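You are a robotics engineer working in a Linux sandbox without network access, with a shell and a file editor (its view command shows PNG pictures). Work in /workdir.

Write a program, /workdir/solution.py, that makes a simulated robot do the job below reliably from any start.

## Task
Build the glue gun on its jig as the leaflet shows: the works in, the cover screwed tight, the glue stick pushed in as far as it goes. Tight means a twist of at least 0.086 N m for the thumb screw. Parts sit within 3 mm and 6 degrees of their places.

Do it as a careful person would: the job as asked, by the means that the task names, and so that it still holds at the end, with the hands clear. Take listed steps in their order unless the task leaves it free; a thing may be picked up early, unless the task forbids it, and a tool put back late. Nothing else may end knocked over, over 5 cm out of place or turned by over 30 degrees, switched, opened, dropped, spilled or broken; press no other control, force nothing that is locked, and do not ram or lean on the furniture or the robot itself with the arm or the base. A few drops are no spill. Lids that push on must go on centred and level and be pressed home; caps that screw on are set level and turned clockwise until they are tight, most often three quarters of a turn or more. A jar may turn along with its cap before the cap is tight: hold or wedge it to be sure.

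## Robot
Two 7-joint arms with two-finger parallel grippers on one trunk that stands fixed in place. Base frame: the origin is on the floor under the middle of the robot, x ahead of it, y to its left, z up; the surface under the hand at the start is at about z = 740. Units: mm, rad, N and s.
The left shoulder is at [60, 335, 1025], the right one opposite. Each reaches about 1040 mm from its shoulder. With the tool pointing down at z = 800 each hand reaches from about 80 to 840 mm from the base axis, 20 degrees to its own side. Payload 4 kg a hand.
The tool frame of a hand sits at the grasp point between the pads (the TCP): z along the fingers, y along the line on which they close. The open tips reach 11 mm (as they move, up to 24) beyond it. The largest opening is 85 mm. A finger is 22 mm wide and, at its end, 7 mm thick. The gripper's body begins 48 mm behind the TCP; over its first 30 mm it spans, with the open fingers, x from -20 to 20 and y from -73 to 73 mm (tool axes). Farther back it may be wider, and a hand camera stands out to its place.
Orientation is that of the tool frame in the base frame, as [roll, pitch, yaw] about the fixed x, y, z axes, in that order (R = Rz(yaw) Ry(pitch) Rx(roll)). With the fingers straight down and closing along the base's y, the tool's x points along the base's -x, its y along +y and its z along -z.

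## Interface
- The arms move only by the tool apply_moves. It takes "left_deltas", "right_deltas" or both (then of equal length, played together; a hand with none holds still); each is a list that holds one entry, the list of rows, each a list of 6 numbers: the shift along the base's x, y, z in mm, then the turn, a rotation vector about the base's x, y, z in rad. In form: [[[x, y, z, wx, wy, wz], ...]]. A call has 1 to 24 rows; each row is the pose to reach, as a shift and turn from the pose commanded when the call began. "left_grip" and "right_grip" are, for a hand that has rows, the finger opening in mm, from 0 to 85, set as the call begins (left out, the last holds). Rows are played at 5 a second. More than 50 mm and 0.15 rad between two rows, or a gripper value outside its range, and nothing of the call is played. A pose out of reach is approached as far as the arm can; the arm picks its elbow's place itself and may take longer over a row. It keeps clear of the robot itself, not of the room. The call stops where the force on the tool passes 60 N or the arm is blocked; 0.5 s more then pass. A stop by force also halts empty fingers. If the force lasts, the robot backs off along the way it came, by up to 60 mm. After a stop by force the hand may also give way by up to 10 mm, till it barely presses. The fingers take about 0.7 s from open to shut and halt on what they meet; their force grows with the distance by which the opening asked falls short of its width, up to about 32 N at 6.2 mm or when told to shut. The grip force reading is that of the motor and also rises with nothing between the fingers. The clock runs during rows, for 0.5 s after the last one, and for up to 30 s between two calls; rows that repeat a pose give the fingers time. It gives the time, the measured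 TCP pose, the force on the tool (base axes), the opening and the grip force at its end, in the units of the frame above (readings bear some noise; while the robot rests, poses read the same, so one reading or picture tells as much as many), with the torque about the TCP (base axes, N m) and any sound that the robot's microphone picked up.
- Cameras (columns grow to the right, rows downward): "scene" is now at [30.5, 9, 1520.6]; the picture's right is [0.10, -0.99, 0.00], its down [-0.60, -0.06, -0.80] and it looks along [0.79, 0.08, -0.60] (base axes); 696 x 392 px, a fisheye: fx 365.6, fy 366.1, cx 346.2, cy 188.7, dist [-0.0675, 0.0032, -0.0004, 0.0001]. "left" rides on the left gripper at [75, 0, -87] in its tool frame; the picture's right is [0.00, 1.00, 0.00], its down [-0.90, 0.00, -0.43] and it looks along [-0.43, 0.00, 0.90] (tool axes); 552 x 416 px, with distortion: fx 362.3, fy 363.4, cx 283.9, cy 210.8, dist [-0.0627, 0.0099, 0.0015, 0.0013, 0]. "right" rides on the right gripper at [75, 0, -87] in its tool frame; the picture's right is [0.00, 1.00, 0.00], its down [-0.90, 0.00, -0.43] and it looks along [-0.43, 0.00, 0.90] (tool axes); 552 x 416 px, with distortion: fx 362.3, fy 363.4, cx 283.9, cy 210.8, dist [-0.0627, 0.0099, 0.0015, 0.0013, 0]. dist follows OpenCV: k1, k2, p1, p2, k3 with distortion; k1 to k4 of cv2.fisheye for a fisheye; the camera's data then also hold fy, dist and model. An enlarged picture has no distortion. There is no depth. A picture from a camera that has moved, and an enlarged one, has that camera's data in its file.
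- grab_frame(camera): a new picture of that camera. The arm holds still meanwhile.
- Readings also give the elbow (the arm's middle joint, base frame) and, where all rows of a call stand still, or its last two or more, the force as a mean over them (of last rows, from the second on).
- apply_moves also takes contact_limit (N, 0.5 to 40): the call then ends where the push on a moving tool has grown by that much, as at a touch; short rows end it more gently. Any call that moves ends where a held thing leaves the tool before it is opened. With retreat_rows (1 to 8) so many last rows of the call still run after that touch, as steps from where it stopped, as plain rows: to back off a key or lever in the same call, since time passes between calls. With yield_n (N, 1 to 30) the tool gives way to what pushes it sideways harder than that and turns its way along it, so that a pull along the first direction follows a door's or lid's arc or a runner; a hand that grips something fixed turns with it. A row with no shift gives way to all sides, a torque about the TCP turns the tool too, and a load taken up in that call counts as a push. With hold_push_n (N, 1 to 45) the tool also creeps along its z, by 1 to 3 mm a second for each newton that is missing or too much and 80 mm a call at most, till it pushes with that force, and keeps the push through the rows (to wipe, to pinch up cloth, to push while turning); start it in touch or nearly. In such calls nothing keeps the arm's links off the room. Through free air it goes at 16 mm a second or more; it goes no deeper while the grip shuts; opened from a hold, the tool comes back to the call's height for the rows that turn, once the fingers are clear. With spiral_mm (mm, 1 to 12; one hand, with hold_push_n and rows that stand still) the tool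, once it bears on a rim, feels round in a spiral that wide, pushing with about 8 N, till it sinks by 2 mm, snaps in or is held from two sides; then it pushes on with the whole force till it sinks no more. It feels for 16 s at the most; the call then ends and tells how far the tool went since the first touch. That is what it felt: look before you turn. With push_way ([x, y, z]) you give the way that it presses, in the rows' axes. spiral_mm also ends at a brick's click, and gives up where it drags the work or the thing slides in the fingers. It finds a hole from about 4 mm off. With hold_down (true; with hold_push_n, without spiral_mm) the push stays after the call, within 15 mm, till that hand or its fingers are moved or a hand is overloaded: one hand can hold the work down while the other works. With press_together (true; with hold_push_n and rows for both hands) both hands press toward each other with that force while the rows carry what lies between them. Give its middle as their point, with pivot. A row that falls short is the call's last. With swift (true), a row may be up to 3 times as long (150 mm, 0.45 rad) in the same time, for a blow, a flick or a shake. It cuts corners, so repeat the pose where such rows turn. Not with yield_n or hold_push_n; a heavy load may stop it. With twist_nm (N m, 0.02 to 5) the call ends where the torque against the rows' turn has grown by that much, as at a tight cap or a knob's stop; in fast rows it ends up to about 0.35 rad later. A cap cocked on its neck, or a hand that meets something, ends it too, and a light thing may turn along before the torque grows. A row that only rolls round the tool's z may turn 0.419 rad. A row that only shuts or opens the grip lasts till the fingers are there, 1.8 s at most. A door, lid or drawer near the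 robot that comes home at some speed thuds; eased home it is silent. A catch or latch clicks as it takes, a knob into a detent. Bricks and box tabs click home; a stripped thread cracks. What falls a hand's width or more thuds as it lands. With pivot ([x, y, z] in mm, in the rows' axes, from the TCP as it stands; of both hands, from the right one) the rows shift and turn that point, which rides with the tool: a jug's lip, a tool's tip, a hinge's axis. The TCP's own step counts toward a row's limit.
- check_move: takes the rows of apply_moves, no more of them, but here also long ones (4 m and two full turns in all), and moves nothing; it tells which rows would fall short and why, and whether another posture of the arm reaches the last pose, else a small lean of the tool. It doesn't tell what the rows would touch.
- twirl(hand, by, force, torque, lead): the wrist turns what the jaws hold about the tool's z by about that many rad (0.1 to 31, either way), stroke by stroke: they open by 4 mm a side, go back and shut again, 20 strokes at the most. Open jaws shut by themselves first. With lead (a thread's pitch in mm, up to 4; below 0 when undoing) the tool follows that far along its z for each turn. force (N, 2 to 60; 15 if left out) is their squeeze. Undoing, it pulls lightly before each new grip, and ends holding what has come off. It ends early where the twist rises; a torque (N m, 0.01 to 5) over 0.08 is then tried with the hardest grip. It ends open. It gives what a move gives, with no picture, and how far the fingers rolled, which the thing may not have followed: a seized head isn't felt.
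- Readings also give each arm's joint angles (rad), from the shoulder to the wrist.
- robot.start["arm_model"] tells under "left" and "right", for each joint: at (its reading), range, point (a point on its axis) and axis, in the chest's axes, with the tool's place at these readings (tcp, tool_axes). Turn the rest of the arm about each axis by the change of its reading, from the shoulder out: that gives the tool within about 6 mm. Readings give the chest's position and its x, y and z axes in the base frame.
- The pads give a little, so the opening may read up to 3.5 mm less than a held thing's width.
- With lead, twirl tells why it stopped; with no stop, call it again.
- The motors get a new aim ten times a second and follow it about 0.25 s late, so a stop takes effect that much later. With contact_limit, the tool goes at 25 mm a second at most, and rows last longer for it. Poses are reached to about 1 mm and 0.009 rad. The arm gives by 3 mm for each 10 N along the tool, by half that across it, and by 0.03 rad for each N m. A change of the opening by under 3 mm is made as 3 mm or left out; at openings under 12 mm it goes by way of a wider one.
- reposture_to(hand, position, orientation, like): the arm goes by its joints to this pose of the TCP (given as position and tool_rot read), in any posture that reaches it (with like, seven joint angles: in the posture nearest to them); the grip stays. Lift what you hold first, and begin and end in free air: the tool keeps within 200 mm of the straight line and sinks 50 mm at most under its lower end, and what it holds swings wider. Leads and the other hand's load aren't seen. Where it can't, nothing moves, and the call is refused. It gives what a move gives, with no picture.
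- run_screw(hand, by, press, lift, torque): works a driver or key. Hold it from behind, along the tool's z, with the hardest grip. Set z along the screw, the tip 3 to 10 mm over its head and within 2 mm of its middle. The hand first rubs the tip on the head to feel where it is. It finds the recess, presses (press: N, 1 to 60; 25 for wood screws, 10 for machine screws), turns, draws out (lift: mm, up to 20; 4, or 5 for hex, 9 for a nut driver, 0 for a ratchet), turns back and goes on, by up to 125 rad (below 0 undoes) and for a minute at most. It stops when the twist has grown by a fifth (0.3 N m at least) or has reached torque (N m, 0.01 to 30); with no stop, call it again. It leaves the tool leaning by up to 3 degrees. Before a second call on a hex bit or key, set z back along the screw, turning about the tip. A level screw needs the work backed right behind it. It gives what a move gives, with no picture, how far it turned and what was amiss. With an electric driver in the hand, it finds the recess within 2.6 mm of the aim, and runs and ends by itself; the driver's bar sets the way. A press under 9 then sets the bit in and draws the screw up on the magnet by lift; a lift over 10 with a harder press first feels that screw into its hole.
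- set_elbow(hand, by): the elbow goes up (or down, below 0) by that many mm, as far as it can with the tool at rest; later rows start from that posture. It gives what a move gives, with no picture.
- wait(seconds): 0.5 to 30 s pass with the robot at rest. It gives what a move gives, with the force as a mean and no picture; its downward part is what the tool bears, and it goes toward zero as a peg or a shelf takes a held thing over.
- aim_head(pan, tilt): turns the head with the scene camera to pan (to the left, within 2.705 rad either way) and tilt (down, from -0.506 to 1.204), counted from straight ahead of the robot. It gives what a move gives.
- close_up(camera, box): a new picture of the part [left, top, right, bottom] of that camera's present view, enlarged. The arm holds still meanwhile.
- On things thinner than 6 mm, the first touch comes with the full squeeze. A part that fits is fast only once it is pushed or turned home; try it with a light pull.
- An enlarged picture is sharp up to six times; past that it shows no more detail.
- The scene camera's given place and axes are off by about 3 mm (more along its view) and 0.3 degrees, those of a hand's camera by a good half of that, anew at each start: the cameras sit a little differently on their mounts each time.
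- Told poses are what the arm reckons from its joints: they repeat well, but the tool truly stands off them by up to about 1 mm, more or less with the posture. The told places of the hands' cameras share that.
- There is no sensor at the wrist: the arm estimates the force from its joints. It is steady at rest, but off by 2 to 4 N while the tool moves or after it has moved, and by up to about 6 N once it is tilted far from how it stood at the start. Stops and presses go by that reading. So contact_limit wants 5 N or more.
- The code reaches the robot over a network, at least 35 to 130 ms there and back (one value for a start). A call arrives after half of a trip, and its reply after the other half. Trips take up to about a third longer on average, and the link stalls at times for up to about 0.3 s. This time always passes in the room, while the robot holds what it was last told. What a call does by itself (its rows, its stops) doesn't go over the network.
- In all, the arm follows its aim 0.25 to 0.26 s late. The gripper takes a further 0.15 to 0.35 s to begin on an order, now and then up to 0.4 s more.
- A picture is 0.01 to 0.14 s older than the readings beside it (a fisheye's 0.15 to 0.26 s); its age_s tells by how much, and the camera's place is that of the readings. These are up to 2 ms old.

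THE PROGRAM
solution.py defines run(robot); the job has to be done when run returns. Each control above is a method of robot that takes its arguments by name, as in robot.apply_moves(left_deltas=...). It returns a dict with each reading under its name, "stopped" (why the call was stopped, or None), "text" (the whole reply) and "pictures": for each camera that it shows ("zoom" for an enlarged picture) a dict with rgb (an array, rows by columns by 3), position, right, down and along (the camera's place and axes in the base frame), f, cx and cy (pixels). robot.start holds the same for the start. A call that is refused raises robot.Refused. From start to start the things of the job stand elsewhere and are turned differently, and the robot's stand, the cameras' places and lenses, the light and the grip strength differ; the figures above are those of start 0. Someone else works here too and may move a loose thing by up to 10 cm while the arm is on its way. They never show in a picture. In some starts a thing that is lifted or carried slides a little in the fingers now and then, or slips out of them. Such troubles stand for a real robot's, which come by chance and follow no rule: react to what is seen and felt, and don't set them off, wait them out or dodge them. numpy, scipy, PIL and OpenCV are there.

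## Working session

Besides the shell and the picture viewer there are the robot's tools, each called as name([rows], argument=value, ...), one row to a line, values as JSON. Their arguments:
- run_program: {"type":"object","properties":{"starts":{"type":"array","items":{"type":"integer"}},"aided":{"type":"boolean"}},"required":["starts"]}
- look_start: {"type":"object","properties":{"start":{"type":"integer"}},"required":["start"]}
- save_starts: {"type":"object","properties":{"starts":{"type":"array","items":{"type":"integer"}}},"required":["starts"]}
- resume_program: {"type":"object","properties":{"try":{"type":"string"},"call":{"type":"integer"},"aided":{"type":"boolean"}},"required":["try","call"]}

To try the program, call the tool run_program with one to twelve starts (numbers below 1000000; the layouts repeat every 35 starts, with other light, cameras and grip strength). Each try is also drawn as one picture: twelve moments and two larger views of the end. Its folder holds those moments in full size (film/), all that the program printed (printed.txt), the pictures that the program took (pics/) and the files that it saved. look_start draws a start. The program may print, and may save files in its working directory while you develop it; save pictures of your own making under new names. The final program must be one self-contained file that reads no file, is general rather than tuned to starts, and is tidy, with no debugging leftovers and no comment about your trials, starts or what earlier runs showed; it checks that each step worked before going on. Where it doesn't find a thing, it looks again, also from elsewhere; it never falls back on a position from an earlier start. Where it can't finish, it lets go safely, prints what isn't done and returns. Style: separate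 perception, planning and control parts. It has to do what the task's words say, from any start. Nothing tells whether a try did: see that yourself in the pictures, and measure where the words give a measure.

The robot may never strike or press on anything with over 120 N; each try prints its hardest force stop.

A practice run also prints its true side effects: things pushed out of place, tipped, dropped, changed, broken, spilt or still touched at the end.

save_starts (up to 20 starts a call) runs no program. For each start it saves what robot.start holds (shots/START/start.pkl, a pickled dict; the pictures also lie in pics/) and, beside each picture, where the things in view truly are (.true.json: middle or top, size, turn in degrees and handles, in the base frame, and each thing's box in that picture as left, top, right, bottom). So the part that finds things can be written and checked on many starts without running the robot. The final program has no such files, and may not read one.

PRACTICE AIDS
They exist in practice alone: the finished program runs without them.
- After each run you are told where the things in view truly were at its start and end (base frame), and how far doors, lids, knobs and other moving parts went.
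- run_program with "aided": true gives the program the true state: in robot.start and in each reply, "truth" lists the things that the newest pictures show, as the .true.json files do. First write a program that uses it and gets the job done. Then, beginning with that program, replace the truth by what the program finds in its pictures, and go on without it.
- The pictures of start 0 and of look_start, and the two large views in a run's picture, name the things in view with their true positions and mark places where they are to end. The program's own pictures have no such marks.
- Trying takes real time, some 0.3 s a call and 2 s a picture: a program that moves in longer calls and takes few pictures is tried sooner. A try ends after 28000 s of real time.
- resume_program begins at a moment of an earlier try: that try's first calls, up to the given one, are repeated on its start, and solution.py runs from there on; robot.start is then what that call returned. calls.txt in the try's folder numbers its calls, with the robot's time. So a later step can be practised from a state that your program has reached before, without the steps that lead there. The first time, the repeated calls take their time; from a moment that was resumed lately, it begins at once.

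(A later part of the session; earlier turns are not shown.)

View /workdir/tmp/a.png

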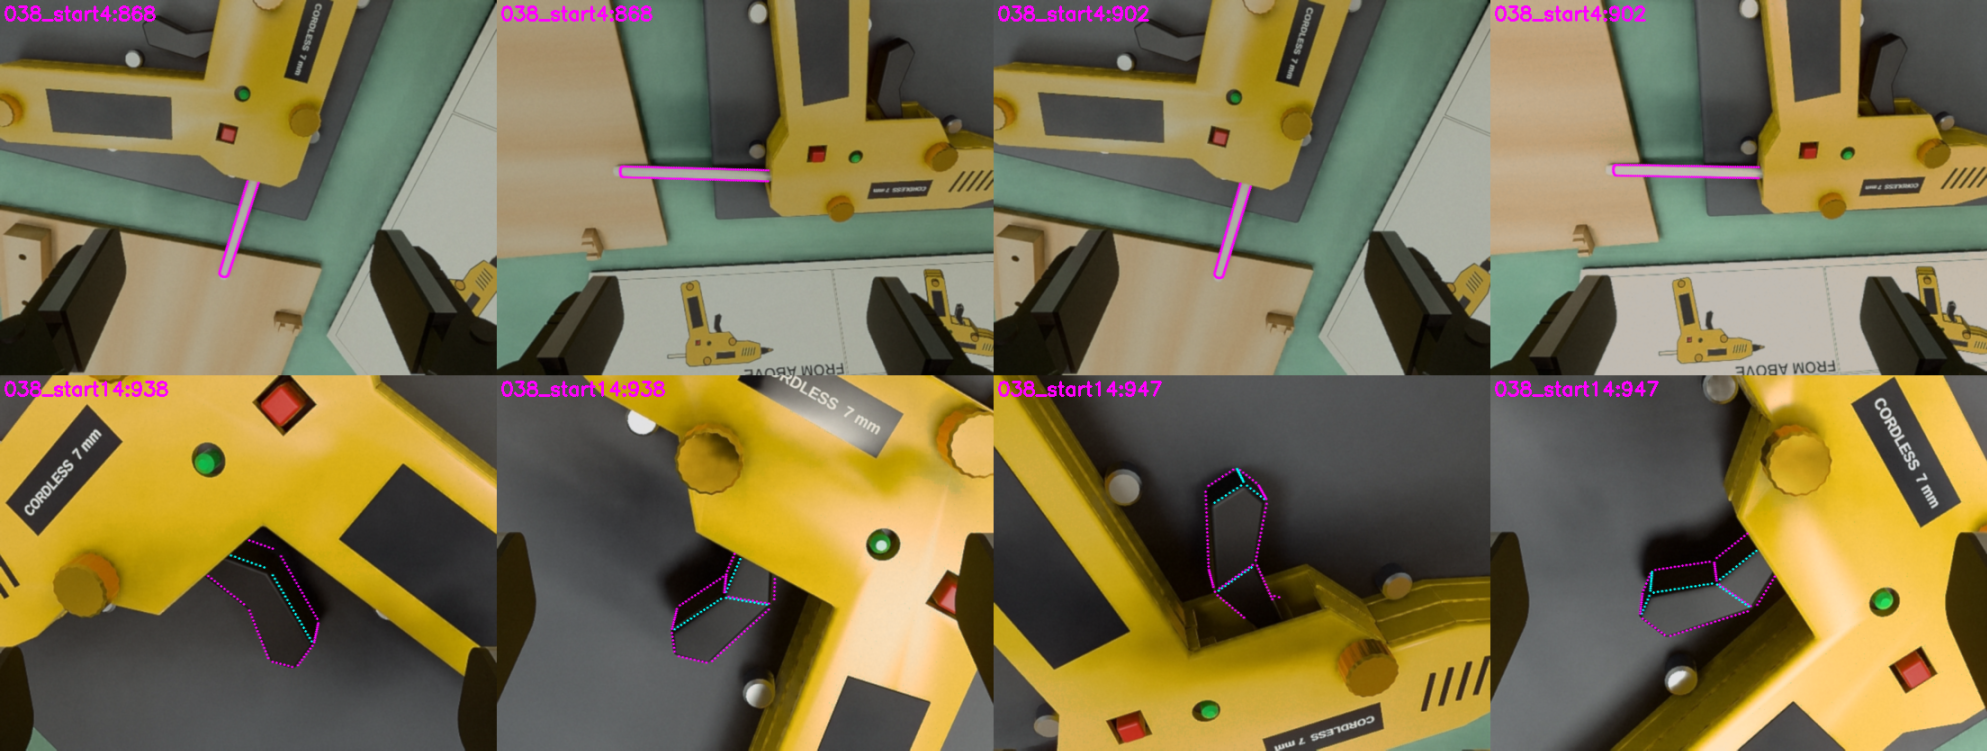

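```bash
cd /workdir && grep -n "trigger" -A0 runs/038_start14/log.txt | tail -12; tail -32 runs/038_start14/log.txt | cut -c1-200; cat src/30_vision.py | sed -n 1,140p
```

```text
183: 728 c387   measure trigger ok (0.62 0.82 False) at [688.   20.9 764.5] moved [-0.3  0.2  0. ] up (-0.01 0.05 1.00) (n78 n79)
184: 728 c387   error trigger ([-0.1  0.  -0.2] [ 2.9  0.8 -0.8]) 
--
322:1856 c934 == the last check of the trigger
--
324:1863 c938   measure trigger ok (0.50 1.09 True) at [687.6  25.2 764.9] moved [-0.7  3.2  0.4] up (-0.01 0.05 1.00) (n148 n149)
325:1863 c938   error trigger ([-1.3 -0.3  0.2] [ 2.9  0.7 -6.1]) 
--
331:1887 c947   measure trigger NOTFOUND (0.17 0.87 True) at [688.   21.5 765.9] moved [0. 0. 0.] up (-0.00 0.00 1.00) (n150 n151)
332:1906 c956 find_parts ((trigger 85 [621.  -8. 773.]))  ()
--
334:1913 c960   measure trigger ok (0.37 0.64 True) at [621.6  -4.6 758.1] moved [  0.5   3.7 -15. ] up (0.93 0.11 -0.34) (n152 n153)
1814 c916   measure stick ok (0.70 0.87 False) at [741.1 -31.  765.5] moved [ -0.1 -21.6  -1.4] up (0.00 0.00 1.00) (n142 n143)
1814 c916   error stick ([-20.4  -0.3  -1.4] [ 0.   0.  -0.5]) 
1814 c916  push
1824 c918     at [121.8   0.8  33.1] F [-2.  -3.4 -0.4] stop
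1825 c919     at [121.5   1.2  32.7] F [-1.9 -9.5  1.1] 
1827 c920     at [126.8   0.5  32.4] F [-4.  -0.4 -0.1] 
1829 c921     at [126.9   0.5  69.9] F [-2.3 -0.9 -0.3] 
1835 c925   anchor cover (0.69 415.73) [-0.1  0.1 -0. ] rise -0.01 
1835 c925   measure stick ok (0.77 1.04 False) at [740.5  -8.2 766.2] moved [-0.6  1.2 -0.7] up (-0.00 -0.00 1.00) (n144 n145)
1835 c925   error stick ([-43.2  -0.6  -0.7] [ 0.   0.  -0.2]) 
1835 c925  push
1843 c927     at [121.8   0.5  32.3] F [-2.2 -3.   0.7] stop
1845 c928     at [121.4   1.2  32.2] F [ -1.5 -10.7   2.2] 
1847 c929     at [127.    0.1  32.5] F [-1.7 -1.2  0.6] 
1848 c930     at [126.8   0.4  69.8] F [-2.1  0.1 -0.2] 
1856 c934   anchor cover (0.68 408.04) [ 0.1 -0.2 -0. ] rise 0.03 
1856 c934   measure stick ok (0.79 1.03 False) at [740.4  -8.2 766.2] moved [-0.8  1.4 -0.7] up (0.00 0.00 1.00) (n146 n147)
1856 c934   error stick ([-43.4  -0.8  -0.7] [ 0.   0.  -0.4]) 
1856 c934 == the last check of the trigger
1863 c938   anchor cover (0.73 265.24) [ 0.1 -0.2  0.1] rise -0.04 
1863 c938   measure trigger ok (0.50 1.09 True) at [687.6  25.2 764.9] moved [-0.7  3.2  0.4] up (-0.01 0.05 1.00) (n148 n149)
1863 c938   error trigger ([-1.3 -0.3  0.2] [ 2.9  0.7 -6.1]) 
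1863 c938  plan lever (right 15 final 2.06 2 2) 0.2s
1863 c938  swing
1879 c942     at [ -4.3 -75.5  40.8] F [-0.9 -1.6  0.2] stop
1882 c943     at [ -3.6 -75.6  77.1] F [-1.9 -0.4 -0.8] 
1887 c947   anchor cover (0.64 304.76) [-0.3 -0.   0. ] rise -0.53 
1887 c947   measure trigger NOTFOUND (0.17 0.87 True) at [688.   21.5 765.9] moved [0. 0. 0.] up (-0.00 0.00 1.00) (n150 n151)
1906 c956 find_parts ((trigger 85 [621.  -8. 773.]))  ()
1913 c960   anchor cover (0.63 271.62) [-0.  -0.3 -0.1] rise -0.02 
1913 c960   measure trigger ok (0.37 0.64 True) at [621.6  -4.6 758.1] moved [  0.5   3.7 -15. ] up (0.93 0.11 -0.34) (n152 n153)
1925 c961 == end
# ======================================================================================
# Perception: pictures, and fitting models to them
# ======================================================================================

LINEAR = ((np.arange(256) / 255) ** 2.2).astype(np.float32)
NEAR_REACHES = (2, 1.5, 1, 1, 0.6, 0.4, 0.3)
FAR_REACHES = (4, 3, *NEAR_REACHES)


def camera_pose(picture):
    u, _, v = np.linalg.svd(np.array([picture[k] for k in ("right", "down", "along")]).T)
    return pose(u @ v, picture["position"])


def light_of(rgb, gain):
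    """The linear light in a picture; where red is clipped, it is guessed from the other two."""
    light = LINEAR[rgb] * np.float32(gain)
    red, green, blue = np.moveaxis(light, -1, 0)
    guess = green * np.clip(green / (blue + 1e-4), 1, 2.2) ** 0.6
    light[..., 0] = np.where(rgb[..., 0] > 250, np.maximum(red, guess), red)
    return light


class View:
    """An enlarged picture, the pose of its camera, and the things that stand in its way."""

    def __init__(self, picture, correction, gain):
        self.pose = correction @ camera_pose(picture)
        self.focal, self.middle = picture["f"], np.array([picture["cx"], picture["cy"]])
        self.light = cv2.GaussianBlur(light_of(picture["rgb"], gain), (0, 0), 0.6)
        self.size = np.array(self.light.shape[1::-1])
        self.blockers = []

    @property
    def eye(self):
        return self.pose[:3, 3]

    def project(self, points):
        local = (points - self.eye) @ self.pose[:3, :3]
        return self.middle + self.focal * local[..., :2] / np.maximum(local[..., 2:], 1.0)

    def cast(self, place, height):
        """The point at a height that a place in the picture shows."""
        ray = self.pose[:3, :3] @ np.r_[(place - self.middle) / self.focal, 1]
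        return self.eye + ray * (height - self.eye[2]) / min(ray[2], -1e-3)

    def pixel(self, point):
        """The size of a pixel at a point, in mm."""
        return np.linalg.norm(point - self.eye) / self.focal

    def off_centre(self, point):
        return abs(self.project(point) / self.size - 0.5).max()

    def frames(self, points):
        place = self.project(points)
        return ((place > 3) & (place < self.size - 4)).all(-1)

    def sees(self, points, others=()):
        seen = self.frames(points)
        for shape, T, margin in (*self.blockers, *others):
            back = inverse(T)
            seen[seen] = ~shape.hides(apply(back, points[seen]), apply(back, self.eye), margin)
        return seen

    def sample(self, image, points):
        place = self.project(points).astype(np.float32)
        return cv2.remap(image, place[..., 0], place[..., 1], cv2.INTER_LINEAR,
                         borderMode=cv2.BORDER_REPLICATE)


class Trace:
    """The edge points of a shape that a view shows."""

    def __init__(self, view, shape, T, others=()):
        index, points, side, outline = shape.contour(apply(inverse(T), view.eye),
                                                     lambda p: view.frames(apply(T, p)))
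        seen = view.sees(apply(T, points), others)
        edge = shape.edge[index[seen]]
        self.view, self.outline, self.owner = view, outline[seen], shape.owner[edge]
        self.points, self.side = apply(T, points[seen]), side[seen] @ T[:3, :3].T
        self.along, self.length = unit(shape.span[edge]) @ T[:3, :3].T, shape.lengths[edge]
        self.pixel = view.pixel(self.points.mean(0) if len(edge) else T[:3, 3])

    def edges(self, reach):
        """Offset (mm, outward) and contrast of the likeliest edge within reach of each point."""
        reach = max(reach, 1.5 * self.pixel)
        step = max(self.pixel / 2, reach / 24)
        count = int(np.ceil(reach / step))
        offsets = step * np.arange(-count - 6, count + 7)
        line = self.points[:, None] + self.side[:, None] * offsets[:, None]
        profile = np.mean([self.view.sample(self.view.light, line + self.along[:, None] * 2 * k * step)
                           for k in range(-2, 3)], axis=0)
        slope = gaussian_filter1d(profile, 1.6, axis=1, order=1)
        level = gaussian_filter1d(profile, 4.0, axis=1) + 0.004
        sharp = np.linalg.norm(slope, axis=2)[:, 5:-5]
        contrast = 230 * np.linalg.norm(slope * level ** -0.55, axis=2)[:, 6:-6]
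        before, here, after = sharp[:, :-2], sharp[:, 1:-1], sharp[:, 2:]
        offsets = offsets[6:-6]
        merit = np.sqrt(contrast) * np.exp(-(offsets / reach) ** 2) * ((here > before) & (here >= after))
        best = np.arange(len(merit)), merit.argmax(1)
        bend = np.minimum(before - 2 * here + after, -1e-9)[best]
        offset = offsets[best[1]] + np.clip((before - after)[best] / bend, -1, 1) * step / 2
        return offset, np.where(merit[best] > 0, contrast[best], 0)


def fit(shapes, T, views, spread, reaches, others=(), slack=0.0, axes=np.eye(3)):
    """Refine the pose T, known to within spread, until the model's edges lie on the pictured ones.

    shapes is one shape, or one for each view. Each view may be off by slack on its own.
    spread holds three shifts and three turns, along and about the axes.
    """
    shapes = shapes if isinstance(shapes, list) else [shapes] * len(views)
    root = np.kron(np.eye(2), axes) / spread
    prior, start = root @ root.T, T
    own, play = [np.zeros(6) for _ in views], np.repeat([slack, slack / 300], 3) ** 2
    for reach in reaches:
        normal, pull, parts = prior.copy(), prior @ difference(start, T), []
        for shape, view, offset in zip(shapes, views, own):
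            trace = Trace(view, shape, nudged(T, offset), others)
            A, b = np.zeros((6, 6)), np.zeros(6)
            if len(trace.points) > 5:
                error, contrast = trace.edges(reach)
                noise = 0.05 + 0.3 * trace.pixel
                weight = np.minimum(contrast / 15, 1) / (1 + (error / max(reach / 3, noise)) ** 2)
                weight *= np.where(trace.outline, 1, 0.4) * np.where(trace.side[:, 2] < -0.2, 0.5, 1)
                J = np.c_[trace.side, np.cross(trace.points - T[:3, 3], trace.side)]
                weighted = J.T * weight / (8 * noise ** 2)
                H = weighted @ J
                loosen = np.linalg.inv(np.eye(6) + H * play)
                A, b = loosen @ H, loosen @ (weighted @ error + H @ offset)
            normal, pull = normal + A, pull + b
            parts.append((A, b))
        step = np.linalg.solve(normal, pull)
        own = [play * (b - A @ step) for A, b in parts]
        T = nudged(T, step)
    return T
```

```bash
cd /workdir && df -h /workdir | tail -1; du -sh runs; cat dev/build.sh; dev/build.sh dev/dbg.py && python -c "
import solution" ; ls; rm -f log.txt rec.pkl trace.txt
```

```text
/dev/vda        252G  3.1G   79G   4% /
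1.5G	runs
#!/bin/bash
# usage: build.sh [extra files appended]
cd /workdir; cat src/*.py "$@" > solution.py; python -m py_compile solution.py && wc -l solution.py
2520 solution.py
__pycache__
data
dev
log.txt
old
pics
rec.pkl
runs
shots
solution.py
src
start0
tmp
trace.txt
```

run_program(starts=[0,1,2,3,4,5,6,7,8,14,15,19])

```text
start 0: the program ran to its end; ended at 1753 s after 877 calls; force stops 0; side effects: none; picture: runs/039_start0/film.png
truly, at the start (base frame, mm): heater middle [777.0, 152.0, 758.0], turned 60.0 degrees; red stick sleeve middle [744.0, 289.0, 758.0], turned 174.0 degrees; white feed carriage middle [750.0, 231.0, 758.0], turned 49.0 degrees; black stick guide middle [696.0, 171.0, 758.0], turned 14.0 degrees; glue gun trigger middle [534.0, 192.0, 748.0], turned -168.0 degrees; power switch middle [616.0, 318.0, 746.0], turned -149.0 degrees; pilot light module middle [779.0, 288.0, 761.0], turned 73.0 degrees; battery cell middle [515.0, 66.0, 749.0], turned 125.0 degrees; charging module middle [573.0, 304.0, 745.0], turned 164.0 degrees; glue gun cover middle [666.0, -279.0, 755.0], turned -90.0 degrees; long glue stick middle [799.0, -275.0, 763.0], turned -90.0 degrees; thumb screw middle [588.0, -172.0, 749.0], turned 166.0 degrees; thumb screw middle [593.0, -245.0, 761.0], turned -90.0 degrees; thumb screw middle [547.0, -279.0, 748.0], turned -144.0 degrees; right gun parts board middle [688.0, -275.0, 752.0], turned -90.0 degrees; glue gun housing middle [673.0, -28.0, 765.0], turned -90.0 degrees
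truly, at the end (base frame, mm): heater middle [739.0, 53.0, 767.0], turned -89.0 degrees; red stick sleeve middle [740.0, 3.0, 767.0], turned 91.0 degrees; white feed carriage middle [740.0, -28.0, 767.0], turned 90.0 degrees; black stick guide middle [741.0, -78.0, 767.0], turned 91.0 degrees; glue gun trigger middle [687.0, -26.0, 765.0], turned -90.0 degrees; power switch middle [716.0, -72.0, 771.0], turned 91.0 degrees; pilot light module middle [719.0, -48.0, 770.0], turned 91.0 degrees; battery cell middle [667.0, -75.0, 766.0], turned 101.0 degrees; charging module middle [619.0, -85.0, 766.0], turned 102.0 degrees; glue gun cover middle [673.0, -24.0, 774.0], turned -89.0 degrees; thumb screw middle [754.0, -52.0, 779.0], turned -95.0 degrees; thumb screw middle [718.0, 2.0, 779.0], turned 148.0 degrees; denim shorts middle [647.0, 564.0, 773.0], its own corners (two of the hem, then the upper outer ends) [[637.0, 518.0, 741.0], [767.0, 527.0, 741.0], [765.0, 632.0, 746.0], [617.0, 657.0, 742.0]], the middle of its top edge [723.0, 584.0, 741.0], 18% lying open; right gun parts board middle [688.0, -275.0, 752.0], turned -90.0 degrees
t 1753 calls 877 real 2642 cpu 185 MB 410

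start 1: the program ran to its end; ended at 1887 s after 961 calls; force stops 0; side effects: none; picture: runs/039_start1/film.png
truly, at the start (base frame, mm): heater middle [703.0, 132.0, 758.0], turned -90.0 degrees; red stick sleeve middle [619.0, 225.0, 758.0], turned -90.0 degrees; white feed carriage middle [650.0, 155.0, 758.0], turned -90.0 degrees; black stick guide middle [590.0, 59.0, 749.0], turned -15.0 degrees; glue gun trigger middle [476.0, 159.0, 748.0], turned -162.0 degrees; power switch middle [577.0, 207.0, 762.0], turned 122.0 degrees; pilot light module middle [723.0, 200.0, 761.0], turned -95.0 degrees; battery cell middle [526.0, 63.0, 749.0], turned -90.0 degrees; charging module middle [548.0, 210.0, 757.0], turned -90.0 degrees; glue gun cover middle [616.0, -328.0, 755.0], turned -90.0 degrees; long glue stick middle [749.0, -325.0, 763.0], turned -90.0 degrees; thumb screw middle [644.0, -196.0, 748.0], turned 22.0 degrees; thumb screw middle [543.0, -295.0, 761.0], turned -90.0 degrees; thumb screw middle [473.0, -325.0, 748.0], turned 25.0 degrees; right gun parts board middle [638.0, -325.0, 752.0], turned -90.0 degrees; glue gun housing middle [623.0, -77.0, 765.0], turned -90.0 degrees
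truly, at the end (base frame, mm): heater middle [682.0, 38.0, 767.0], turned -83.0 degrees; red stick sleeve middle [688.0, -12.0, 767.0], turned 97.0 degrees; white feed carriage middle [692.0, -43.0, 767.0], turned -83.0 degrees; black stick guide middle [698.0, -93.0, 767.0], turned 97.0 degrees; glue gun trigger middle [639.0, -44.0, 765.0], turned -90.0 degrees; power switch middle [673.0, -89.0, 771.0], turned -83.0 degrees; pilot light module middle [673.0, -65.0, 770.0], turned -173.0 degrees; battery cell middle [625.0, -98.0, 766.0], turned -72.0 degrees; charging module middle [578.0, -113.0, 766.0], turned 108.0 degrees; glue gun cover middle [626.0, -47.0, 774.0], turned -83.0 degrees; long glue stick middle [695.0, -71.0, 766.0], turned -84.0 degrees; thumb screw middle [667.0, -16.0, 779.0], turned -83.0 degrees; thumb screw middle [709.0, -65.0, 779.0], turned 119.0 degrees; glue gun housing middle [625.0, -47.0, 765.0], turned -83.0 degrees; glue gun leaflet middle [887.0, -55.0, 873.0], turned -89.0 degrees; glue gun jig middle [629.0, -40.0, 750.0], turned -83.0 degrees
", line 2341, in trouble_with
    action()
    ~~~~~~^^
  File "solution.py", line 2505, in g
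    log("==", name); step(); b = s.bench
                     ~~~~^^
  File "solution.py", line 2321, in fit_stick
    raise Stuck("the stick does not go home")
<run_path>.Stuck: the stick does not go home

t 1886 calls 961 real 2863 cpu 184 MB 434

start 2: the program ran to its end; ended at 1566 s after 813 calls; force stops 0; side effects: none; picture: runs/039_start2/film.png
truly, at the start (base frame, mm): heater middle [689.0, 196.0, 758.0], turned -85.0 degrees; red stick sleeve middle [747.0, 296.0, 750.0], turned 99.0 degrees; white feed carriage middle [634.0, 216.0, 758.0], turned -85.0 degrees; black stick guide middle [654.0, 144.0, 758.0], turned 168.0 degrees; glue gun trigger middle [469.0, 25.0, 748.0], turned 106.0 degrees; power switch middle [747.0, 127.0, 754.0], turned 102.0 degrees; pilot light module middle [685.0, 300.0, 761.0], turned -127.0 degrees; battery cell middle [519.0, 187.0, 757.0], turned -96.0 degrees; charging module middle [648.0, 273.0, 757.0], turned -85.0 degrees; glue gun cover middle [616.0, -278.0, 755.0], turned -90.0 degrees; long glue stick middle [749.0, -275.0, 763.0], turned -90.0 degrees; thumb screw middle [543.0, -200.0, 761.0], turned -90.0 degrees; thumb screw middle [709.0, -174.0, 750.0], turned 22.0 degrees; thumb screw middle [501.0, -294.0, 751.0], turned 72.0 degrees; left gun parts board middle [612.0, 219.0, 748.0], turned -85.0 degrees; right gun parts board middle [638.0, -275.0, 752.0], turned -90.0 degrees
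truly, at the end (base frame, mm): heater middle [689.0, 53.0, 767.0], turned -89.0 degrees; red stick sleeve middle [690.0, 3.0, 767.0], turned 91.0 degrees; white feed carriage middle [691.0, -28.0, 767.0], turned 91.0 degrees; black stick guide middle [691.0, -78.0, 767.0], turned 90.0 degrees; glue gun trigger middle [638.0, -26.0, 765.0], turned -91.0 degrees; power switch middle [667.0, -72.0, 771.0], turned 91.0 degrees; pilot light module middle [670.0, -49.0, 770.0], turned -179.0 degrees; battery cell middle [618.0, -76.0, 766.0], turned 102.0 degrees; charging module middle [570.0, -85.0, 766.0], turned 102.0 degrees; glue gun cover middle [624.0, -25.0, 774.0], turned -89.0 degrees; thumb screw middle [704.0, -52.0, 779.0], turned 98.0 degrees; thumb screw middle [550.0, -89.0, 779.0], turned -162.0 degrees; thumb screw middle [668.0, 1.0, 779.0], turned 37.0 degrees; denim shorts middle [597.0, 564.0, 773.0], its own corners (two of the hem, then the upper outer ends) [[587.0, 518.0, 741.0], [717.0, 527.0, 741.0], [715.0, 632.0, 746.0], [567.0, 657.0, 742.0]], the middle of its top edge [673.0, 584.0, 741.0], 18% lying open; right gun parts board middle [637.0, -275.0, 752.0], turned -90.0 degrees; left gun parts board middle [612.0, 219.0, 748.0], turned -85.0 degrees
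t 1565 calls 813 real 2453 cpu 170 MB 370

start 3: the program ran to its end; ended at 1788 s after 977 calls; force stops 0; side effects: none; picture: runs/039_start3/film.png
truly, at the start (base frame, mm): heater middle [720.0, 127.0, 758.0], turned -123.0 degrees; red stick sleeve middle [563.0, 197.0, 758.0], turned 15.0 degrees; white feed carriage middle [621.0, 149.0, 758.0], turned 59.0 degrees; black stick guide middle [650.0, 105.0, 758.0], turned -90.0 degrees; glue gun trigger middle [576.0, 110.0, 756.0], turned -90.0 degrees; power switch middle [665.0, 269.0, 746.0], turned 14.0 degrees; pilot light module middle [722.0, 193.0, 761.0], turned 16.0 degrees; battery cell middle [469.0, 137.0, 749.0], turned -92.0 degrees; charging module middle [524.0, 198.0, 757.0], turned -57.0 degrees; glue gun cover middle [616.0, -328.0, 755.0], turned -90.0 degrees; long glue stick middle [749.0, -325.0, 763.0], turned -90.0 degrees; thumb screw middle [543.0, -250.0, 761.0], turned -90.0 degrees; thumb screw middle [543.0, -295.0, 761.0], turned -90.0 degrees; thumb screw middle [479.0, -366.0, 748.0], turned 142.0 degrees; left gun parts board middle [628.0, 160.0, 748.0], turned -90.0 degrees; glue gun jig middle [628.0, -70.0, 750.0], turned -90.0 degrees
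truly, at the end (base frame, mm): heater middle [691.0, -2.0, 767.0], turned -91.0 degrees; red stick sleeve middle [691.0, -51.0, 767.0], turned 89.0 degrees; white feed carriage middle [690.0, -83.0, 767.0], turned 89.0 degrees; black stick guide middle [690.0, -133.0, 767.0], turned -91.0 degrees; glue gun trigger middle [637.0, -76.0, 765.0], turned -98.0 degrees; power switch middle [666.0, -125.0, 771.0], turned -91.0 degrees; pilot light module middle [669.0, -102.0, 770.0], turned -1.0 degrees; battery cell middle [616.0, -128.0, 766.0], turned -80.0 degrees; charging module middle [568.0, -136.0, 766.0], turned 100.0 degrees; glue gun cover middle [624.0, -77.0, 774.0], turned -91.0 degrees; long glue stick middle [750.0, -324.0, 763.0], turned -90.0 degrees; thumb screw middle [548.0, -139.0, 779.0], turned -170.0 degrees; thumb screw middle [703.0, -107.0, 779.0], turned -156.0 degrees; glue gun housing middle [623.0, -77.0, 765.0], turned -91.0 degrees; glue gun jig middle [628.0, -70.0, 750.0], turned -90.0 degrees; right gun parts board middle [639.0, -324.0, 752.0], turned -90.0 degrees
in trouble_with
    action()
    ~~~~~~^^
  File "solution.py", line 2505, in g
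    log("==", name); step(); b = s.bench
                     ~~~~^^
  File "solution.py", line 2303, in fit_screw
    raise Stuck(f"the {screw.name} does not get tight")
<run_path>.Stuck: the screw 3 does not get tight

t 1788 calls 977 real 2749 cpu 146 MB 363

start 4: the program ran to its end; ended at 1659 s after 859 calls; force stops 0; side effects: none; picture: runs/039_start4/film.png
truly, at the start (base frame, mm): heater middle [732.0, 203.0, 758.0], turned 75.0 degrees; red stick sleeve middle [682.0, 319.0, 749.0], turned -167.0 degrees; white feed carriage middle [681.0, 205.0, 758.0], turned 145.0 degrees; black stick guide middle [650.0, 155.0, 758.0], turned -90.0 degrees; glue gun trigger middle [474.0, 100.0, 748.0], turned -74.0 degrees; power switch middle [530.0, 247.0, 762.0], turned -146.0 degrees; pilot light module middle [700.0, 260.0, 761.0], turned -90.0 degrees; battery cell middle [499.0, 178.0, 754.0], turned 101.0 degrees; charging module middle [540.0, 312.0, 745.0], turned -168.0 degrees; glue gun cover middle [622.0, -284.0, 755.0], turned -87.0 degrees; long glue stick middle [756.0, -274.0, 763.0], turned -87.0 degrees; thumb screw middle [546.0, -209.0, 761.0], turned -87.0 degrees; thumb screw middle [534.0, -171.0, 748.0], turned 13.0 degrees; thumb screw middle [489.0, -370.0, 748.0], turned 173.0 degrees; left gun parts board middle [628.0, 210.0, 748.0], turned -90.0 degrees; right gun parts board middle [644.0, -279.0, 752.0], turned -87.0 degrees
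truly, at the end (base frame, mm): heater middle [681.0, 91.0, 767.0], turned -83.0 degrees; red stick sleeve middle [687.0, 42.0, 767.0], turned 97.0 degrees; white feed carriage middle [690.0, 10.0, 767.0], turned 96.0 degrees; black stick guide middle [696.0, -39.0, 767.0], turned -85.0 degrees; glue gun trigger middle [637.0, 8.0, 765.0], turned -86.0 degrees; power switch middle [671.0, -35.0, 771.0], turned 97.0 degrees; pilot light module middle [671.0, -11.0, 770.0], turned 7.0 degrees; battery cell middle [622.0, -44.0, 766.0], turned 107.0 degrees; charging module middle [576.0, -58.0, 766.0], turned 107.0 degrees; glue gun cover middle [623.0, 8.0, 774.0], turned -83.0 degrees; long glue stick middle [693.0, -18.0, 766.0], turned 95.0 degrees; thumb screw middle [706.0, -11.0, 779.0], turned 58.0 degrees; thumb screw middle [665.0, 38.0, 779.0], turned 117.0 degrees; glue gun housing middle [623.0, 8.0, 765.0], turned -83.0 degrees; glue gun leaflet middle [892.0, -35.0, 873.0], turned -90.0 degrees; glue gun jig middle [627.0, 15.0, 750.0], turned -84.0 degrees
", line 2341, in trouble_with
    action()
    ~~~~~~^^
  File "solution.py", line 2505, in g
    log("==", name); step(); b = s.bench
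                     ~~~~^^
  File "solution.py", line 2321, in fit_stick
    raise Stuck("the stick does not go home")
<run_path>.Stuck: the stick does not go home

t 1658 calls 859 real 2495 cpu 163 MB 433

start 5: the program ran to its end; ended at 1872 s after 1081 calls; force stops 0; side effects: none; picture: runs/039_start5/film.png
truly, at the start (base frame, mm): heater middle [733.0, 231.0, 758.0], turned -153.0 degrees; red stick sleeve middle [586.0, 317.0, 749.0], turned -172.0 degrees; white feed carriage middle [683.0, 164.0, 758.0], turned -176.0 degrees; black stick guide middle [637.0, 111.0, 751.0], turned 163.0 degrees; glue gun trigger middle [465.0, 169.0, 748.0], turned 152.0 degrees; power switch middle [766.0, 267.0, 746.0], turned 73.0 degrees; pilot light module middle [698.0, 286.0, 761.0], turned -27.0 degrees; battery cell middle [563.0, 107.0, 749.0], turned -94.0 degrees; charging module middle [533.0, 284.0, 757.0], turned -114.0 degrees; glue gun cover middle [616.0, -278.0, 755.0], turned -90.0 degrees; long glue stick middle [749.0, -275.0, 763.0], turned -90.0 degrees; thumb screw middle [561.0, -161.0, 748.0], turned -3.0 degrees; thumb screw middle [543.0, -245.0, 761.0], turned -90.0 degrees; thumb screw middle [482.0, -330.0, 748.0], turned 14.0 degrees; left gun parts board middle [628.0, 210.0, 748.0], turned -90.0 degrees; right gun parts board middle [638.0, -275.0, 752.0], turned -90.0 degrees
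truly, at the end (base frame, mm): heater middle [674.0, 81.0, 777.0], turned -81.0 degrees; red stick sleeve middle [681.0, 31.0, 774.0], turned 99.0 degrees; white feed carriage middle [686.0, 0.0, 772.0], turned 99.0 degrees; black stick guide middle [694.0, -49.0, 769.0], turned -81.0 degrees; glue gun trigger middle [638.0, -12.0, 773.0], turned -59.0 degrees; power switch middle [669.0, -46.0, 775.0], turned 99.0 degrees; pilot light module middle [668.0, -23.0, 775.0], turned -81.0 degrees; battery cell middle [620.0, -56.0, 772.0], turned -69.0 degrees; charging module middle [574.0, -72.0, 775.0], turned 109.0 degrees; glue gun cover middle [620.0, -6.0, 784.0], turned -82.0 degrees; thumb screw middle [704.0, -22.0, 782.0], turned 103.0 degrees; glue gun leaflet middle [891.0, -7.0, 873.0], turned -90.0 degrees; glue gun housing middle [619.0, -5.0, 774.0], turned -81.0 degrees; glue gun jig middle [629.0, -6.0, 750.0], turned -87.0 degrees; left gun parts board middle [628.0, 210.0, 748.0], turned -90.0 degrees; right gun parts board middle [638.0, -275.0, 752.0], turned -90.0 degrees
T), stick_at(20), home], entered, self.hands.feed)
    ~~~~~~~~~~^^^^^^^^^^^^^^^^^^^^^^^^^^^^^^^^^^^^^^^^^^^^^^^^^^^^^^^^^^^^^^^^^^^^^^^^^^^^
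  File "solution.py", line 2218, in bring
    raise Stuck(f"the {part.name} does not get to its place")
<run_path>.Stuck: the stick does not get to its place

t 1871 calls 1081 real 2785 cpu 307 MB 436

start 6: the program ran to its end; ended at 1948 s after 1010 calls; force stops 0; side effects: none; picture: runs/039_start6/film.png
truly, at the start (base frame, mm): heater middle [753.0, 282.0, 758.0], turned -90.0 degrees; red stick sleeve middle [641.0, 361.0, 758.0], turned -4.0 degrees; white feed carriage middle [702.0, 325.0, 758.0], turned 71.0 degrees; black stick guide middle [711.0, 253.0, 758.0], turned -26.0 degrees; glue gun trigger middle [511.0, 240.0, 748.0], turned 92.0 degrees; power switch middle [747.0, 389.0, 762.0], turned 112.0 degrees; pilot light module middle [774.0, 371.0, 761.0], turned -89.0 degrees; battery cell middle [623.0, 311.0, 757.0], turned -90.0 degrees; charging module middle [671.0, 369.0, 757.0], turned -98.0 degrees; glue gun cover middle [666.0, -179.0, 755.0], turned -90.0 degrees; long glue stick middle [799.0, -175.0, 763.0], turned -90.0 degrees; thumb screw middle [741.0, -66.0, 748.0], turned -43.0 degrees; thumb screw middle [593.0, -145.0, 761.0], turned -90.0 degrees; thumb screw middle [504.0, -222.0, 748.0], turned -67.0 degrees; right gun parts board middle [688.0, -175.0, 752.0], turned -90.0 degrees; left gun parts board middle [678.0, 310.0, 748.0], turned -90.0 degrees
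truly, at the end (base frame, mm): heater middle [741.0, 148.0, 767.0], turned -90.0 degrees; red stick sleeve middle [741.0, 99.0, 767.0], turned -90.0 degrees; white feed carriage middle [741.0, 68.0, 767.0], turned -90.0 degrees; black stick guide middle [741.0, 17.0, 767.0], turned -90.0 degrees; glue gun trigger middle [687.0, 73.0, 765.0], turned -97.0 degrees; power switch middle [717.0, 24.0, 771.0], turned 90.0 degrees; pilot light module middle [720.0, 48.0, 770.0], turned -180.0 degrees; battery cell middle [667.0, 21.0, 766.0], turned 101.0 degrees; charging module middle [619.0, 13.0, 766.0], turned 102.0 degrees; glue gun cover middle [673.0, 72.0, 774.0], turned -90.0 degrees; long glue stick middle [799.0, -175.0, 763.0], turned -90.0 degrees; thumb screw middle [754.0, 43.0, 779.0], turned 85.0 degrees; thumb screw middle [599.0, 9.0, 779.0], turned -169.0 degrees; glue gun housing middle [673.0, 72.0, 765.0], turned -90.0 degrees; glue gun jig middle [678.0, 80.0, 750.0], turned -90.0 degrees; right gun parts board middle [688.0, -175.0, 752.0], turned -90.0 degrees
in trouble_with
    action()
    ~~~~~~^^
  File "solution.py", line 2505, in g
    log("==", name); step(); b = s.bench
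                     ~~~~^^
  File "solution.py", line 2303, in fit_screw
    raise Stuck(f"the {screw.name} does not get tight")
<run_path>.Stuck: the screw 3 does not get tight

t 1947 calls 1010 real 3041 cpu 145 MB 378

start 7: the program ran to its end; ended at 2630 s after 1688 calls; force stops 0; side effects: none; picture: runs/039_start7/film.png
truly, at the start (base frame, mm): heater middle [724.0, 211.0, 758.0], turned -12.0 degrees; red stick sleeve middle [581.0, 284.0, 758.0], turned -5.0 degrees; white feed carriage middle [634.0, 214.0, 758.0], turned 103.0 degrees; black stick guide middle [711.0, 165.0, 758.0], turned 177.0 degrees; glue gun trigger middle [553.0, 169.0, 756.0], turned 102.0 degrees; power switch middle [704.0, 260.0, 762.0], turned 74.0 degrees; pilot light module middle [617.0, 299.0, 745.0], turned -130.0 degrees; battery cell middle [485.0, 190.0, 749.0], turned -155.0 degrees; charging module middle [504.0, 253.0, 745.0], turned 60.0 degrees; glue gun cover middle [616.0, -279.0, 755.0], turned -90.0 degrees; long glue stick middle [749.0, -275.0, 763.0], turned -90.0 degrees; thumb screw middle [543.0, -200.0, 761.0], turned -90.0 degrees; thumb screw middle [628.0, -158.0, 748.0], turned -85.0 degrees; thumb screw middle [471.0, -287.0, 748.0], turned 34.0 degrees; left gun parts board middle [629.0, 205.0, 748.0], turned -90.0 degrees; glue gun housing middle [623.0, -28.0, 765.0], turned -90.0 degrees
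truly, at the end (base frame, mm): heater middle [682.0, 85.0, 768.0], turned -83.0 degrees; red stick sleeve middle [687.0, 37.0, 770.0], turned -83.0 degrees; white feed carriage middle [691.0, 5.0, 772.0], turned -83.0 degrees; black stick guide middle [697.0, -45.0, 775.0], turned -83.0 degrees; glue gun trigger middle [637.0, 6.0, 767.0], turned -95.0 degrees; power switch middle [672.0, -41.0, 777.0], turned 96.0 degrees; pilot light module middle [672.0, -17.0, 775.0], turned 6.0 degrees; battery cell middle [623.0, -49.0, 770.0], turned 107.0 degrees; charging module middle [577.0, -64.0, 768.0], turned 107.0 degrees; glue gun cover middle [624.0, 2.0, 776.0], turned -83.0 degrees; left gun parts board middle [629.0, 207.0, 748.0], turned -90.0 degrees; glue gun jig middle [627.0, 6.0, 750.0], turned -87.0 degrees; glue gun housing middle [624.0, 1.0, 766.0], turned -83.0 degrees; glue gun leaflet middle [890.0, -32.0, 873.0], turned -86.0 degrees; denim shorts middle [597.0, 564.0, 773.0], its own corners (two of the hem, then the upper outer ends) [[587.0, 518.0, 741.0], [717.0, 527.0, 741.0], [715.0, 632.0, 746.0], [567.0, 657.0, 742.0]], the middle of its top edge [673.0, 584.0, 741.0], 18% lying open
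T), stick_at(20), home], entered, self.hands.feed)
    ~~~~~~~~~~^^^^^^^^^^^^^^^^^^^^^^^^^^^^^^^^^^^^^^^^^^^^^^^^^^^^^^^^^^^^^^^^^^^^^^^^^^^^
  File "solution.py", line 2218, in bring
    raise Stuck(f"the {part.name} does not get to its place")
<run_path>.Stuck: the stick does not get to its place

t 2629 calls 1688 real 3787 cpu 405 MB 439

start 8: the program ran to its end; ended at 1329 s after 725 calls; force stops 0; side effects: none; picture: runs/039_start8/film.png
truly, at the start (base frame, mm): heater middle [785.0, 241.0, 758.0], turned -132.0 degrees; red stick sleeve middle [640.0, 359.0, 749.0], turned -140.0 degrees; white feed carriage middle [729.0, 223.0, 758.0], turned 32.0 degrees; black stick guide middle [727.0, 164.0, 749.0], turned -18.0 degrees; glue gun trigger middle [563.0, 228.0, 754.0], turned -51.0 degrees; power switch middle [587.0, 307.0, 762.0], turned -180.0 degrees; pilot light module middle [715.0, 298.0, 761.0], turned 64.0 degrees; battery cell middle [536.0, 111.0, 749.0], turned 10.0 degrees; charging module middle [741.0, 354.0, 749.0], turned 0.0 degrees; glue gun cover middle [643.0, -229.0, 755.0], turned -102.0 degrees; long glue stick middle [773.0, -253.0, 763.0], turned -102.0 degrees; thumb screw middle [653.0, -105.0, 748.0], turned 78.0 degrees; thumb screw middle [711.0, -122.0, 748.0], turned 94.0 degrees; thumb screw middle [557.0, -336.0, 748.0], turned -62.0 degrees; right gun parts board middle [665.0, -230.0, 752.0], turned -102.0 degrees; left gun parts board middle [678.0, 260.0, 748.0], turned -90.0 degrees
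truly, at the end (base frame, mm): heater middle [740.0, 100.0, 767.0], turned -89.0 degrees; red stick sleeve middle [740.0, 50.0, 767.0], turned 90.0 degrees; white feed carriage middle [740.0, 19.0, 767.0], turned 90.0 degrees; black stick guide middle [741.0, -31.0, 767.0], turned -90.0 degrees; glue gun trigger middle [687.0, 23.0, 765.0], turned -95.0 degrees; power switch middle [716.0, -24.0, 771.0], turned 90.0 degrees; pilot light module middle [719.0, -1.0, 770.0], turned -1.0 degrees; battery cell middle [667.0, -28.0, 766.0], turned -79.0 degrees; charging module middle [618.0, -36.0, 766.0], turned -79.0 degrees; glue gun cover middle [673.0, 23.0, 774.0], turned -90.0 degrees; thumb screw middle [719.0, 49.0, 779.0], turned -5.0 degrees; thumb screw middle [754.0, -5.0, 784.0], turned 47.0 degrees; thumb screw middle [722.0, 27.0, 790.0], turned 110.0 degrees; glue gun housing middle [673.0, 23.0, 765.0], turned -90.0 degrees; glue gun jig middle [678.0, 30.0, 750.0], turned -90.0 degrees; glue gun leaflet middle [939.0, 23.0, 873.0], turned -87.0 degrees
               ~~~~^^
  File "solution.py", line 2302, in fit_screw
    still = self.hands.turn_screw(screw, boss, np.clip(rise / PITCH + 0.6, 0.8, 7))
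  File "solution.py", line 2147, in turn_screw
    raise Stuck(f"no hand can turn the {screw.name}")
<run_path>.Stuck: no hand can turn the screw 2

t 1328 calls 725 real 1913 cpu 181 MB 418

start 14: the program ran to its end; ended at 2198 s after 1138 calls; force stops 0; side effects: none; picture: runs/039_start14/film.png
truly, at the start (base frame, mm): heater middle [771.0, 230.0, 758.0], turned 114.0 degrees; red stick sleeve middle [697.0, 329.0, 758.0], turned 39.0 degrees; white feed carriage middle [653.0, 196.0, 758.0], turned 70.0 degrees; black stick guide middle [700.0, 205.0, 758.0], turned -90.0 degrees; glue gun trigger middle [520.0, 96.0, 748.0], turned 28.0 degrees; power switch middle [763.0, 318.0, 762.0], turned 154.0 degrees; pilot light module middle [715.0, 295.0, 761.0], turned 48.0 degrees; battery cell middle [540.0, 246.0, 749.0], turned -163.0 degrees; charging module middle [632.0, 338.0, 757.0], turned 116.0 degrees; glue gun cover middle [666.0, -228.0, 755.0], turned -90.0 degrees; long glue stick middle [799.0, -225.0, 763.0], turned -90.0 degrees; thumb screw middle [593.0, -150.0, 761.0], turned -90.0 degrees; thumb screw middle [648.0, -125.0, 750.0], turned 16.0 degrees; thumb screw middle [522.0, -227.0, 748.0], turned -2.0 degrees; left gun parts board middle [678.0, 260.0, 748.0], turned -90.0 degrees; right gun parts board middle [688.0, -225.0, 752.0], turned -90.0 degrees
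truly, at the end (base frame, mm): heater middle [739.0, 106.0, 767.0], turned -88.0 degrees; red stick sleeve middle [740.0, 56.0, 767.0], turned 92.0 degrees; white feed carriage middle [741.0, 25.0, 767.0], turned 91.0 degrees; black stick guide middle [742.0, -26.0, 767.0], turned -89.0 degrees; glue gun trigger middle [688.0, 27.0, 765.0], turned -91.0 degrees; power switch middle [718.0, -20.0, 771.0], turned 92.0 degrees; pilot light module middle [720.0, 4.0, 770.0], turned 2.0 degrees; battery cell middle [669.0, -23.0, 766.0], turned 102.0 degrees; charging module middle [621.0, -34.0, 766.0], turned -78.0 degrees; glue gun cover middle [674.0, 27.0, 774.0], turned -88.0 degrees; long glue stick middle [741.0, -4.0, 767.0], turned -90.0 degrees; thumb screw middle [755.0, 1.0, 779.0], turned -121.0 degrees; thumb screw middle [601.0, -38.0, 779.0], turned 147.0 degrees; thumb screw middle [719.0, 54.0, 779.0], turned -138.0 degrees; denim shorts middle [647.0, 614.0, 773.0], its own corners (two of the hem, then the upper outer ends) [[637.0, 569.0, 741.0], [767.0, 577.0, 741.0], [765.0, 682.0, 746.0], [617.0, 707.0, 742.0]], the middle of its top edge [723.0, 634.0, 741.0], 18% lying open
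t 2198 calls 1138 real 3528 cpu 185 MB 417

start 15: the program ran to its end; ended at 2692 s after 1458 calls; force stops 0; side effects: none; picture: runs/039_start15/film.png
truly, at the start (base frame, mm): heater middle [733.0, 188.0, 758.0], turned -138.0 degrees; red stick sleeve middle [629.0, 208.0, 758.0], turned -22.0 degrees; white feed carriage middle [721.0, 60.0, 748.0], turned 56.0 degrees; black stick guide middle [650.0, 105.0, 758.0], turned -90.0 degrees; glue gun trigger middle [515.0, 127.0, 754.0], turned -58.0 degrees; power switch middle [523.0, 228.0, 762.0], turned 101.0 degrees; pilot light module middle [574.0, 213.0, 761.0], turned -120.0 degrees; battery cell middle [466.0, 58.0, 749.0], turned -121.0 degrees; charging module middle [675.0, 257.0, 750.0], turned 101.0 degrees; glue gun cover middle [616.0, -328.0, 755.0], turned -90.0 degrees; long glue stick middle [749.0, -325.0, 763.0], turned -90.0 degrees; thumb screw middle [585.0, -214.0, 751.0], turned -95.0 degrees; thumb screw middle [704.0, -202.0, 751.0], turned 49.0 degrees; thumb screw middle [472.0, -341.0, 748.0], turned 83.0 degrees; left gun parts board middle [628.0, 160.0, 748.0], turned -90.0 degrees; right gun parts board middle [638.0, -325.0, 752.0], turned -90.0 degrees
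truly, at the end (base frame, mm): heater middle [690.0, -2.0, 767.0], turned -90.0 degrees; red stick sleeve middle [690.0, -51.0, 767.0], turned -90.0 degrees; white feed carriage middle [691.0, -83.0, 767.0], turned 90.0 degrees; black stick guide middle [691.0, -133.0, 767.0], turned -90.0 degrees; glue gun trigger middle [638.0, -80.0, 765.0], turned -90.0 degrees; power switch middle [667.0, -126.0, 771.0], turned 90.0 degrees; pilot light module middle [670.0, -102.0, 770.0], turned -180.0 degrees; battery cell middle [617.0, -128.0, 766.0], turned 101.0 degrees; charging module middle [569.0, -138.0, 766.0], turned -79.0 degrees; glue gun cover middle [623.0, -79.0, 774.0], turned -90.0 degrees; long glue stick middle [749.0, -325.0, 763.0], turned -90.0 degrees; thumb screw middle [549.0, -141.0, 779.0], turned -83.0 degrees; thumb screw middle [704.0, -106.0, 779.0], turned -33.0 degrees; glue gun housing middle [623.0, -78.0, 765.0], turned -90.0 degrees; glue gun jig middle [628.0, -70.0, 750.0], turned -90.0 degrees; right gun parts board middle [638.0, -325.0, 752.0], turned -90.0 degrees
in trouble_with
    action()
    ~~~~~~^^
  File "solution.py", line 2505, in g
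    log("==", name); step(); b = s.bench
                     ~~~~^^
  File "solution.py", line 2303, in fit_screw
    raise Stuck(f"the {screw.name} does not get tight")
<run_path>.Stuck: the screw 3 does not get tight

t 2691 calls 1458 real 4216 cpu 261 MB 431

start 19: the program ran to its end; ended at 1559 s after 812 calls; force stops 0; side effects: none; picture: runs/039_start19/film.png
truly, at the start (base frame, mm): heater middle [783.0, 45.0, 758.0], turned 132.0 degrees; red stick sleeve middle [649.0, 213.0, 749.0], turned 66.0 degrees; white feed carriage middle [716.0, 126.0, 758.0], turned 87.0 degrees; black stick guide middle [689.0, 8.0, 751.0], turned 136.0 degrees; glue gun trigger middle [627.0, 12.0, 749.0], turned 3.0 degrees; power switch middle [787.0, 162.0, 762.0], turned -118.0 degrees; pilot light module middle [684.0, 154.0, 761.0], turned 136.0 degrees; battery cell middle [487.0, 135.0, 749.0], turned 145.0 degrees; charging module middle [571.0, 199.0, 753.0], turned -99.0 degrees; glue gun cover middle [666.0, -378.0, 755.0], turned -90.0 degrees; long glue stick middle [799.0, -375.0, 763.0], turned -90.0 degrees; thumb screw middle [593.0, -300.0, 761.0], turned -90.0 degrees; thumb screw middle [593.0, -345.0, 761.0], turned -90.0 degrees; thumb screw middle [537.0, -394.0, 748.0], turned -160.0 degrees; left gun parts board middle [678.0, 110.0, 748.0], turned -90.0 degrees; glue gun housing middle [673.0, -127.0, 765.0], turned -90.0 degrees
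truly, at the end (base frame, mm): heater middle [739.0, -47.0, 767.0], turned -89.0 degrees; red stick sleeve middle [739.0, -97.0, 767.0], turned -89.0 degrees; white feed carriage middle [739.0, -128.0, 767.0], turned 91.0 degrees; glue gun trigger middle [687.0, -126.0, 765.0], turned -90.0 degrees; power switch middle [716.0, -172.0, 771.0], turned -89.0 degrees; pilot light module middle [719.0, -148.0, 770.0], turned 90.0 degrees; battery cell middle [667.0, -174.0, 766.0], turned -79.0 degrees; charging module middle [619.0, -184.0, 766.0], turned 101.0 degrees; glue gun cover middle [672.0, -124.0, 774.0], turned -89.0 degrees; thumb screw middle [754.0, -152.0, 779.0], turned -92.0 degrees; thumb screw middle [718.0, -98.0, 779.0], turned 100.0 degrees; denim shorts middle [647.0, 464.0, 773.0], its own corners (two of the hem, then the upper outer ends) [[637.0, 419.0, 741.0], [767.0, 427.0, 741.0], [765.0, 532.0, 746.0], [617.0, 557.0, 742.0]], the middle of its top edge [723.0, 484.0, 741.0], 18% lying open; right gun parts board middle [687.0, -375.0, 752.0], turned -90.0 degrees
t 1558 calls 812 real 2234 cpu 187 MB 403
```

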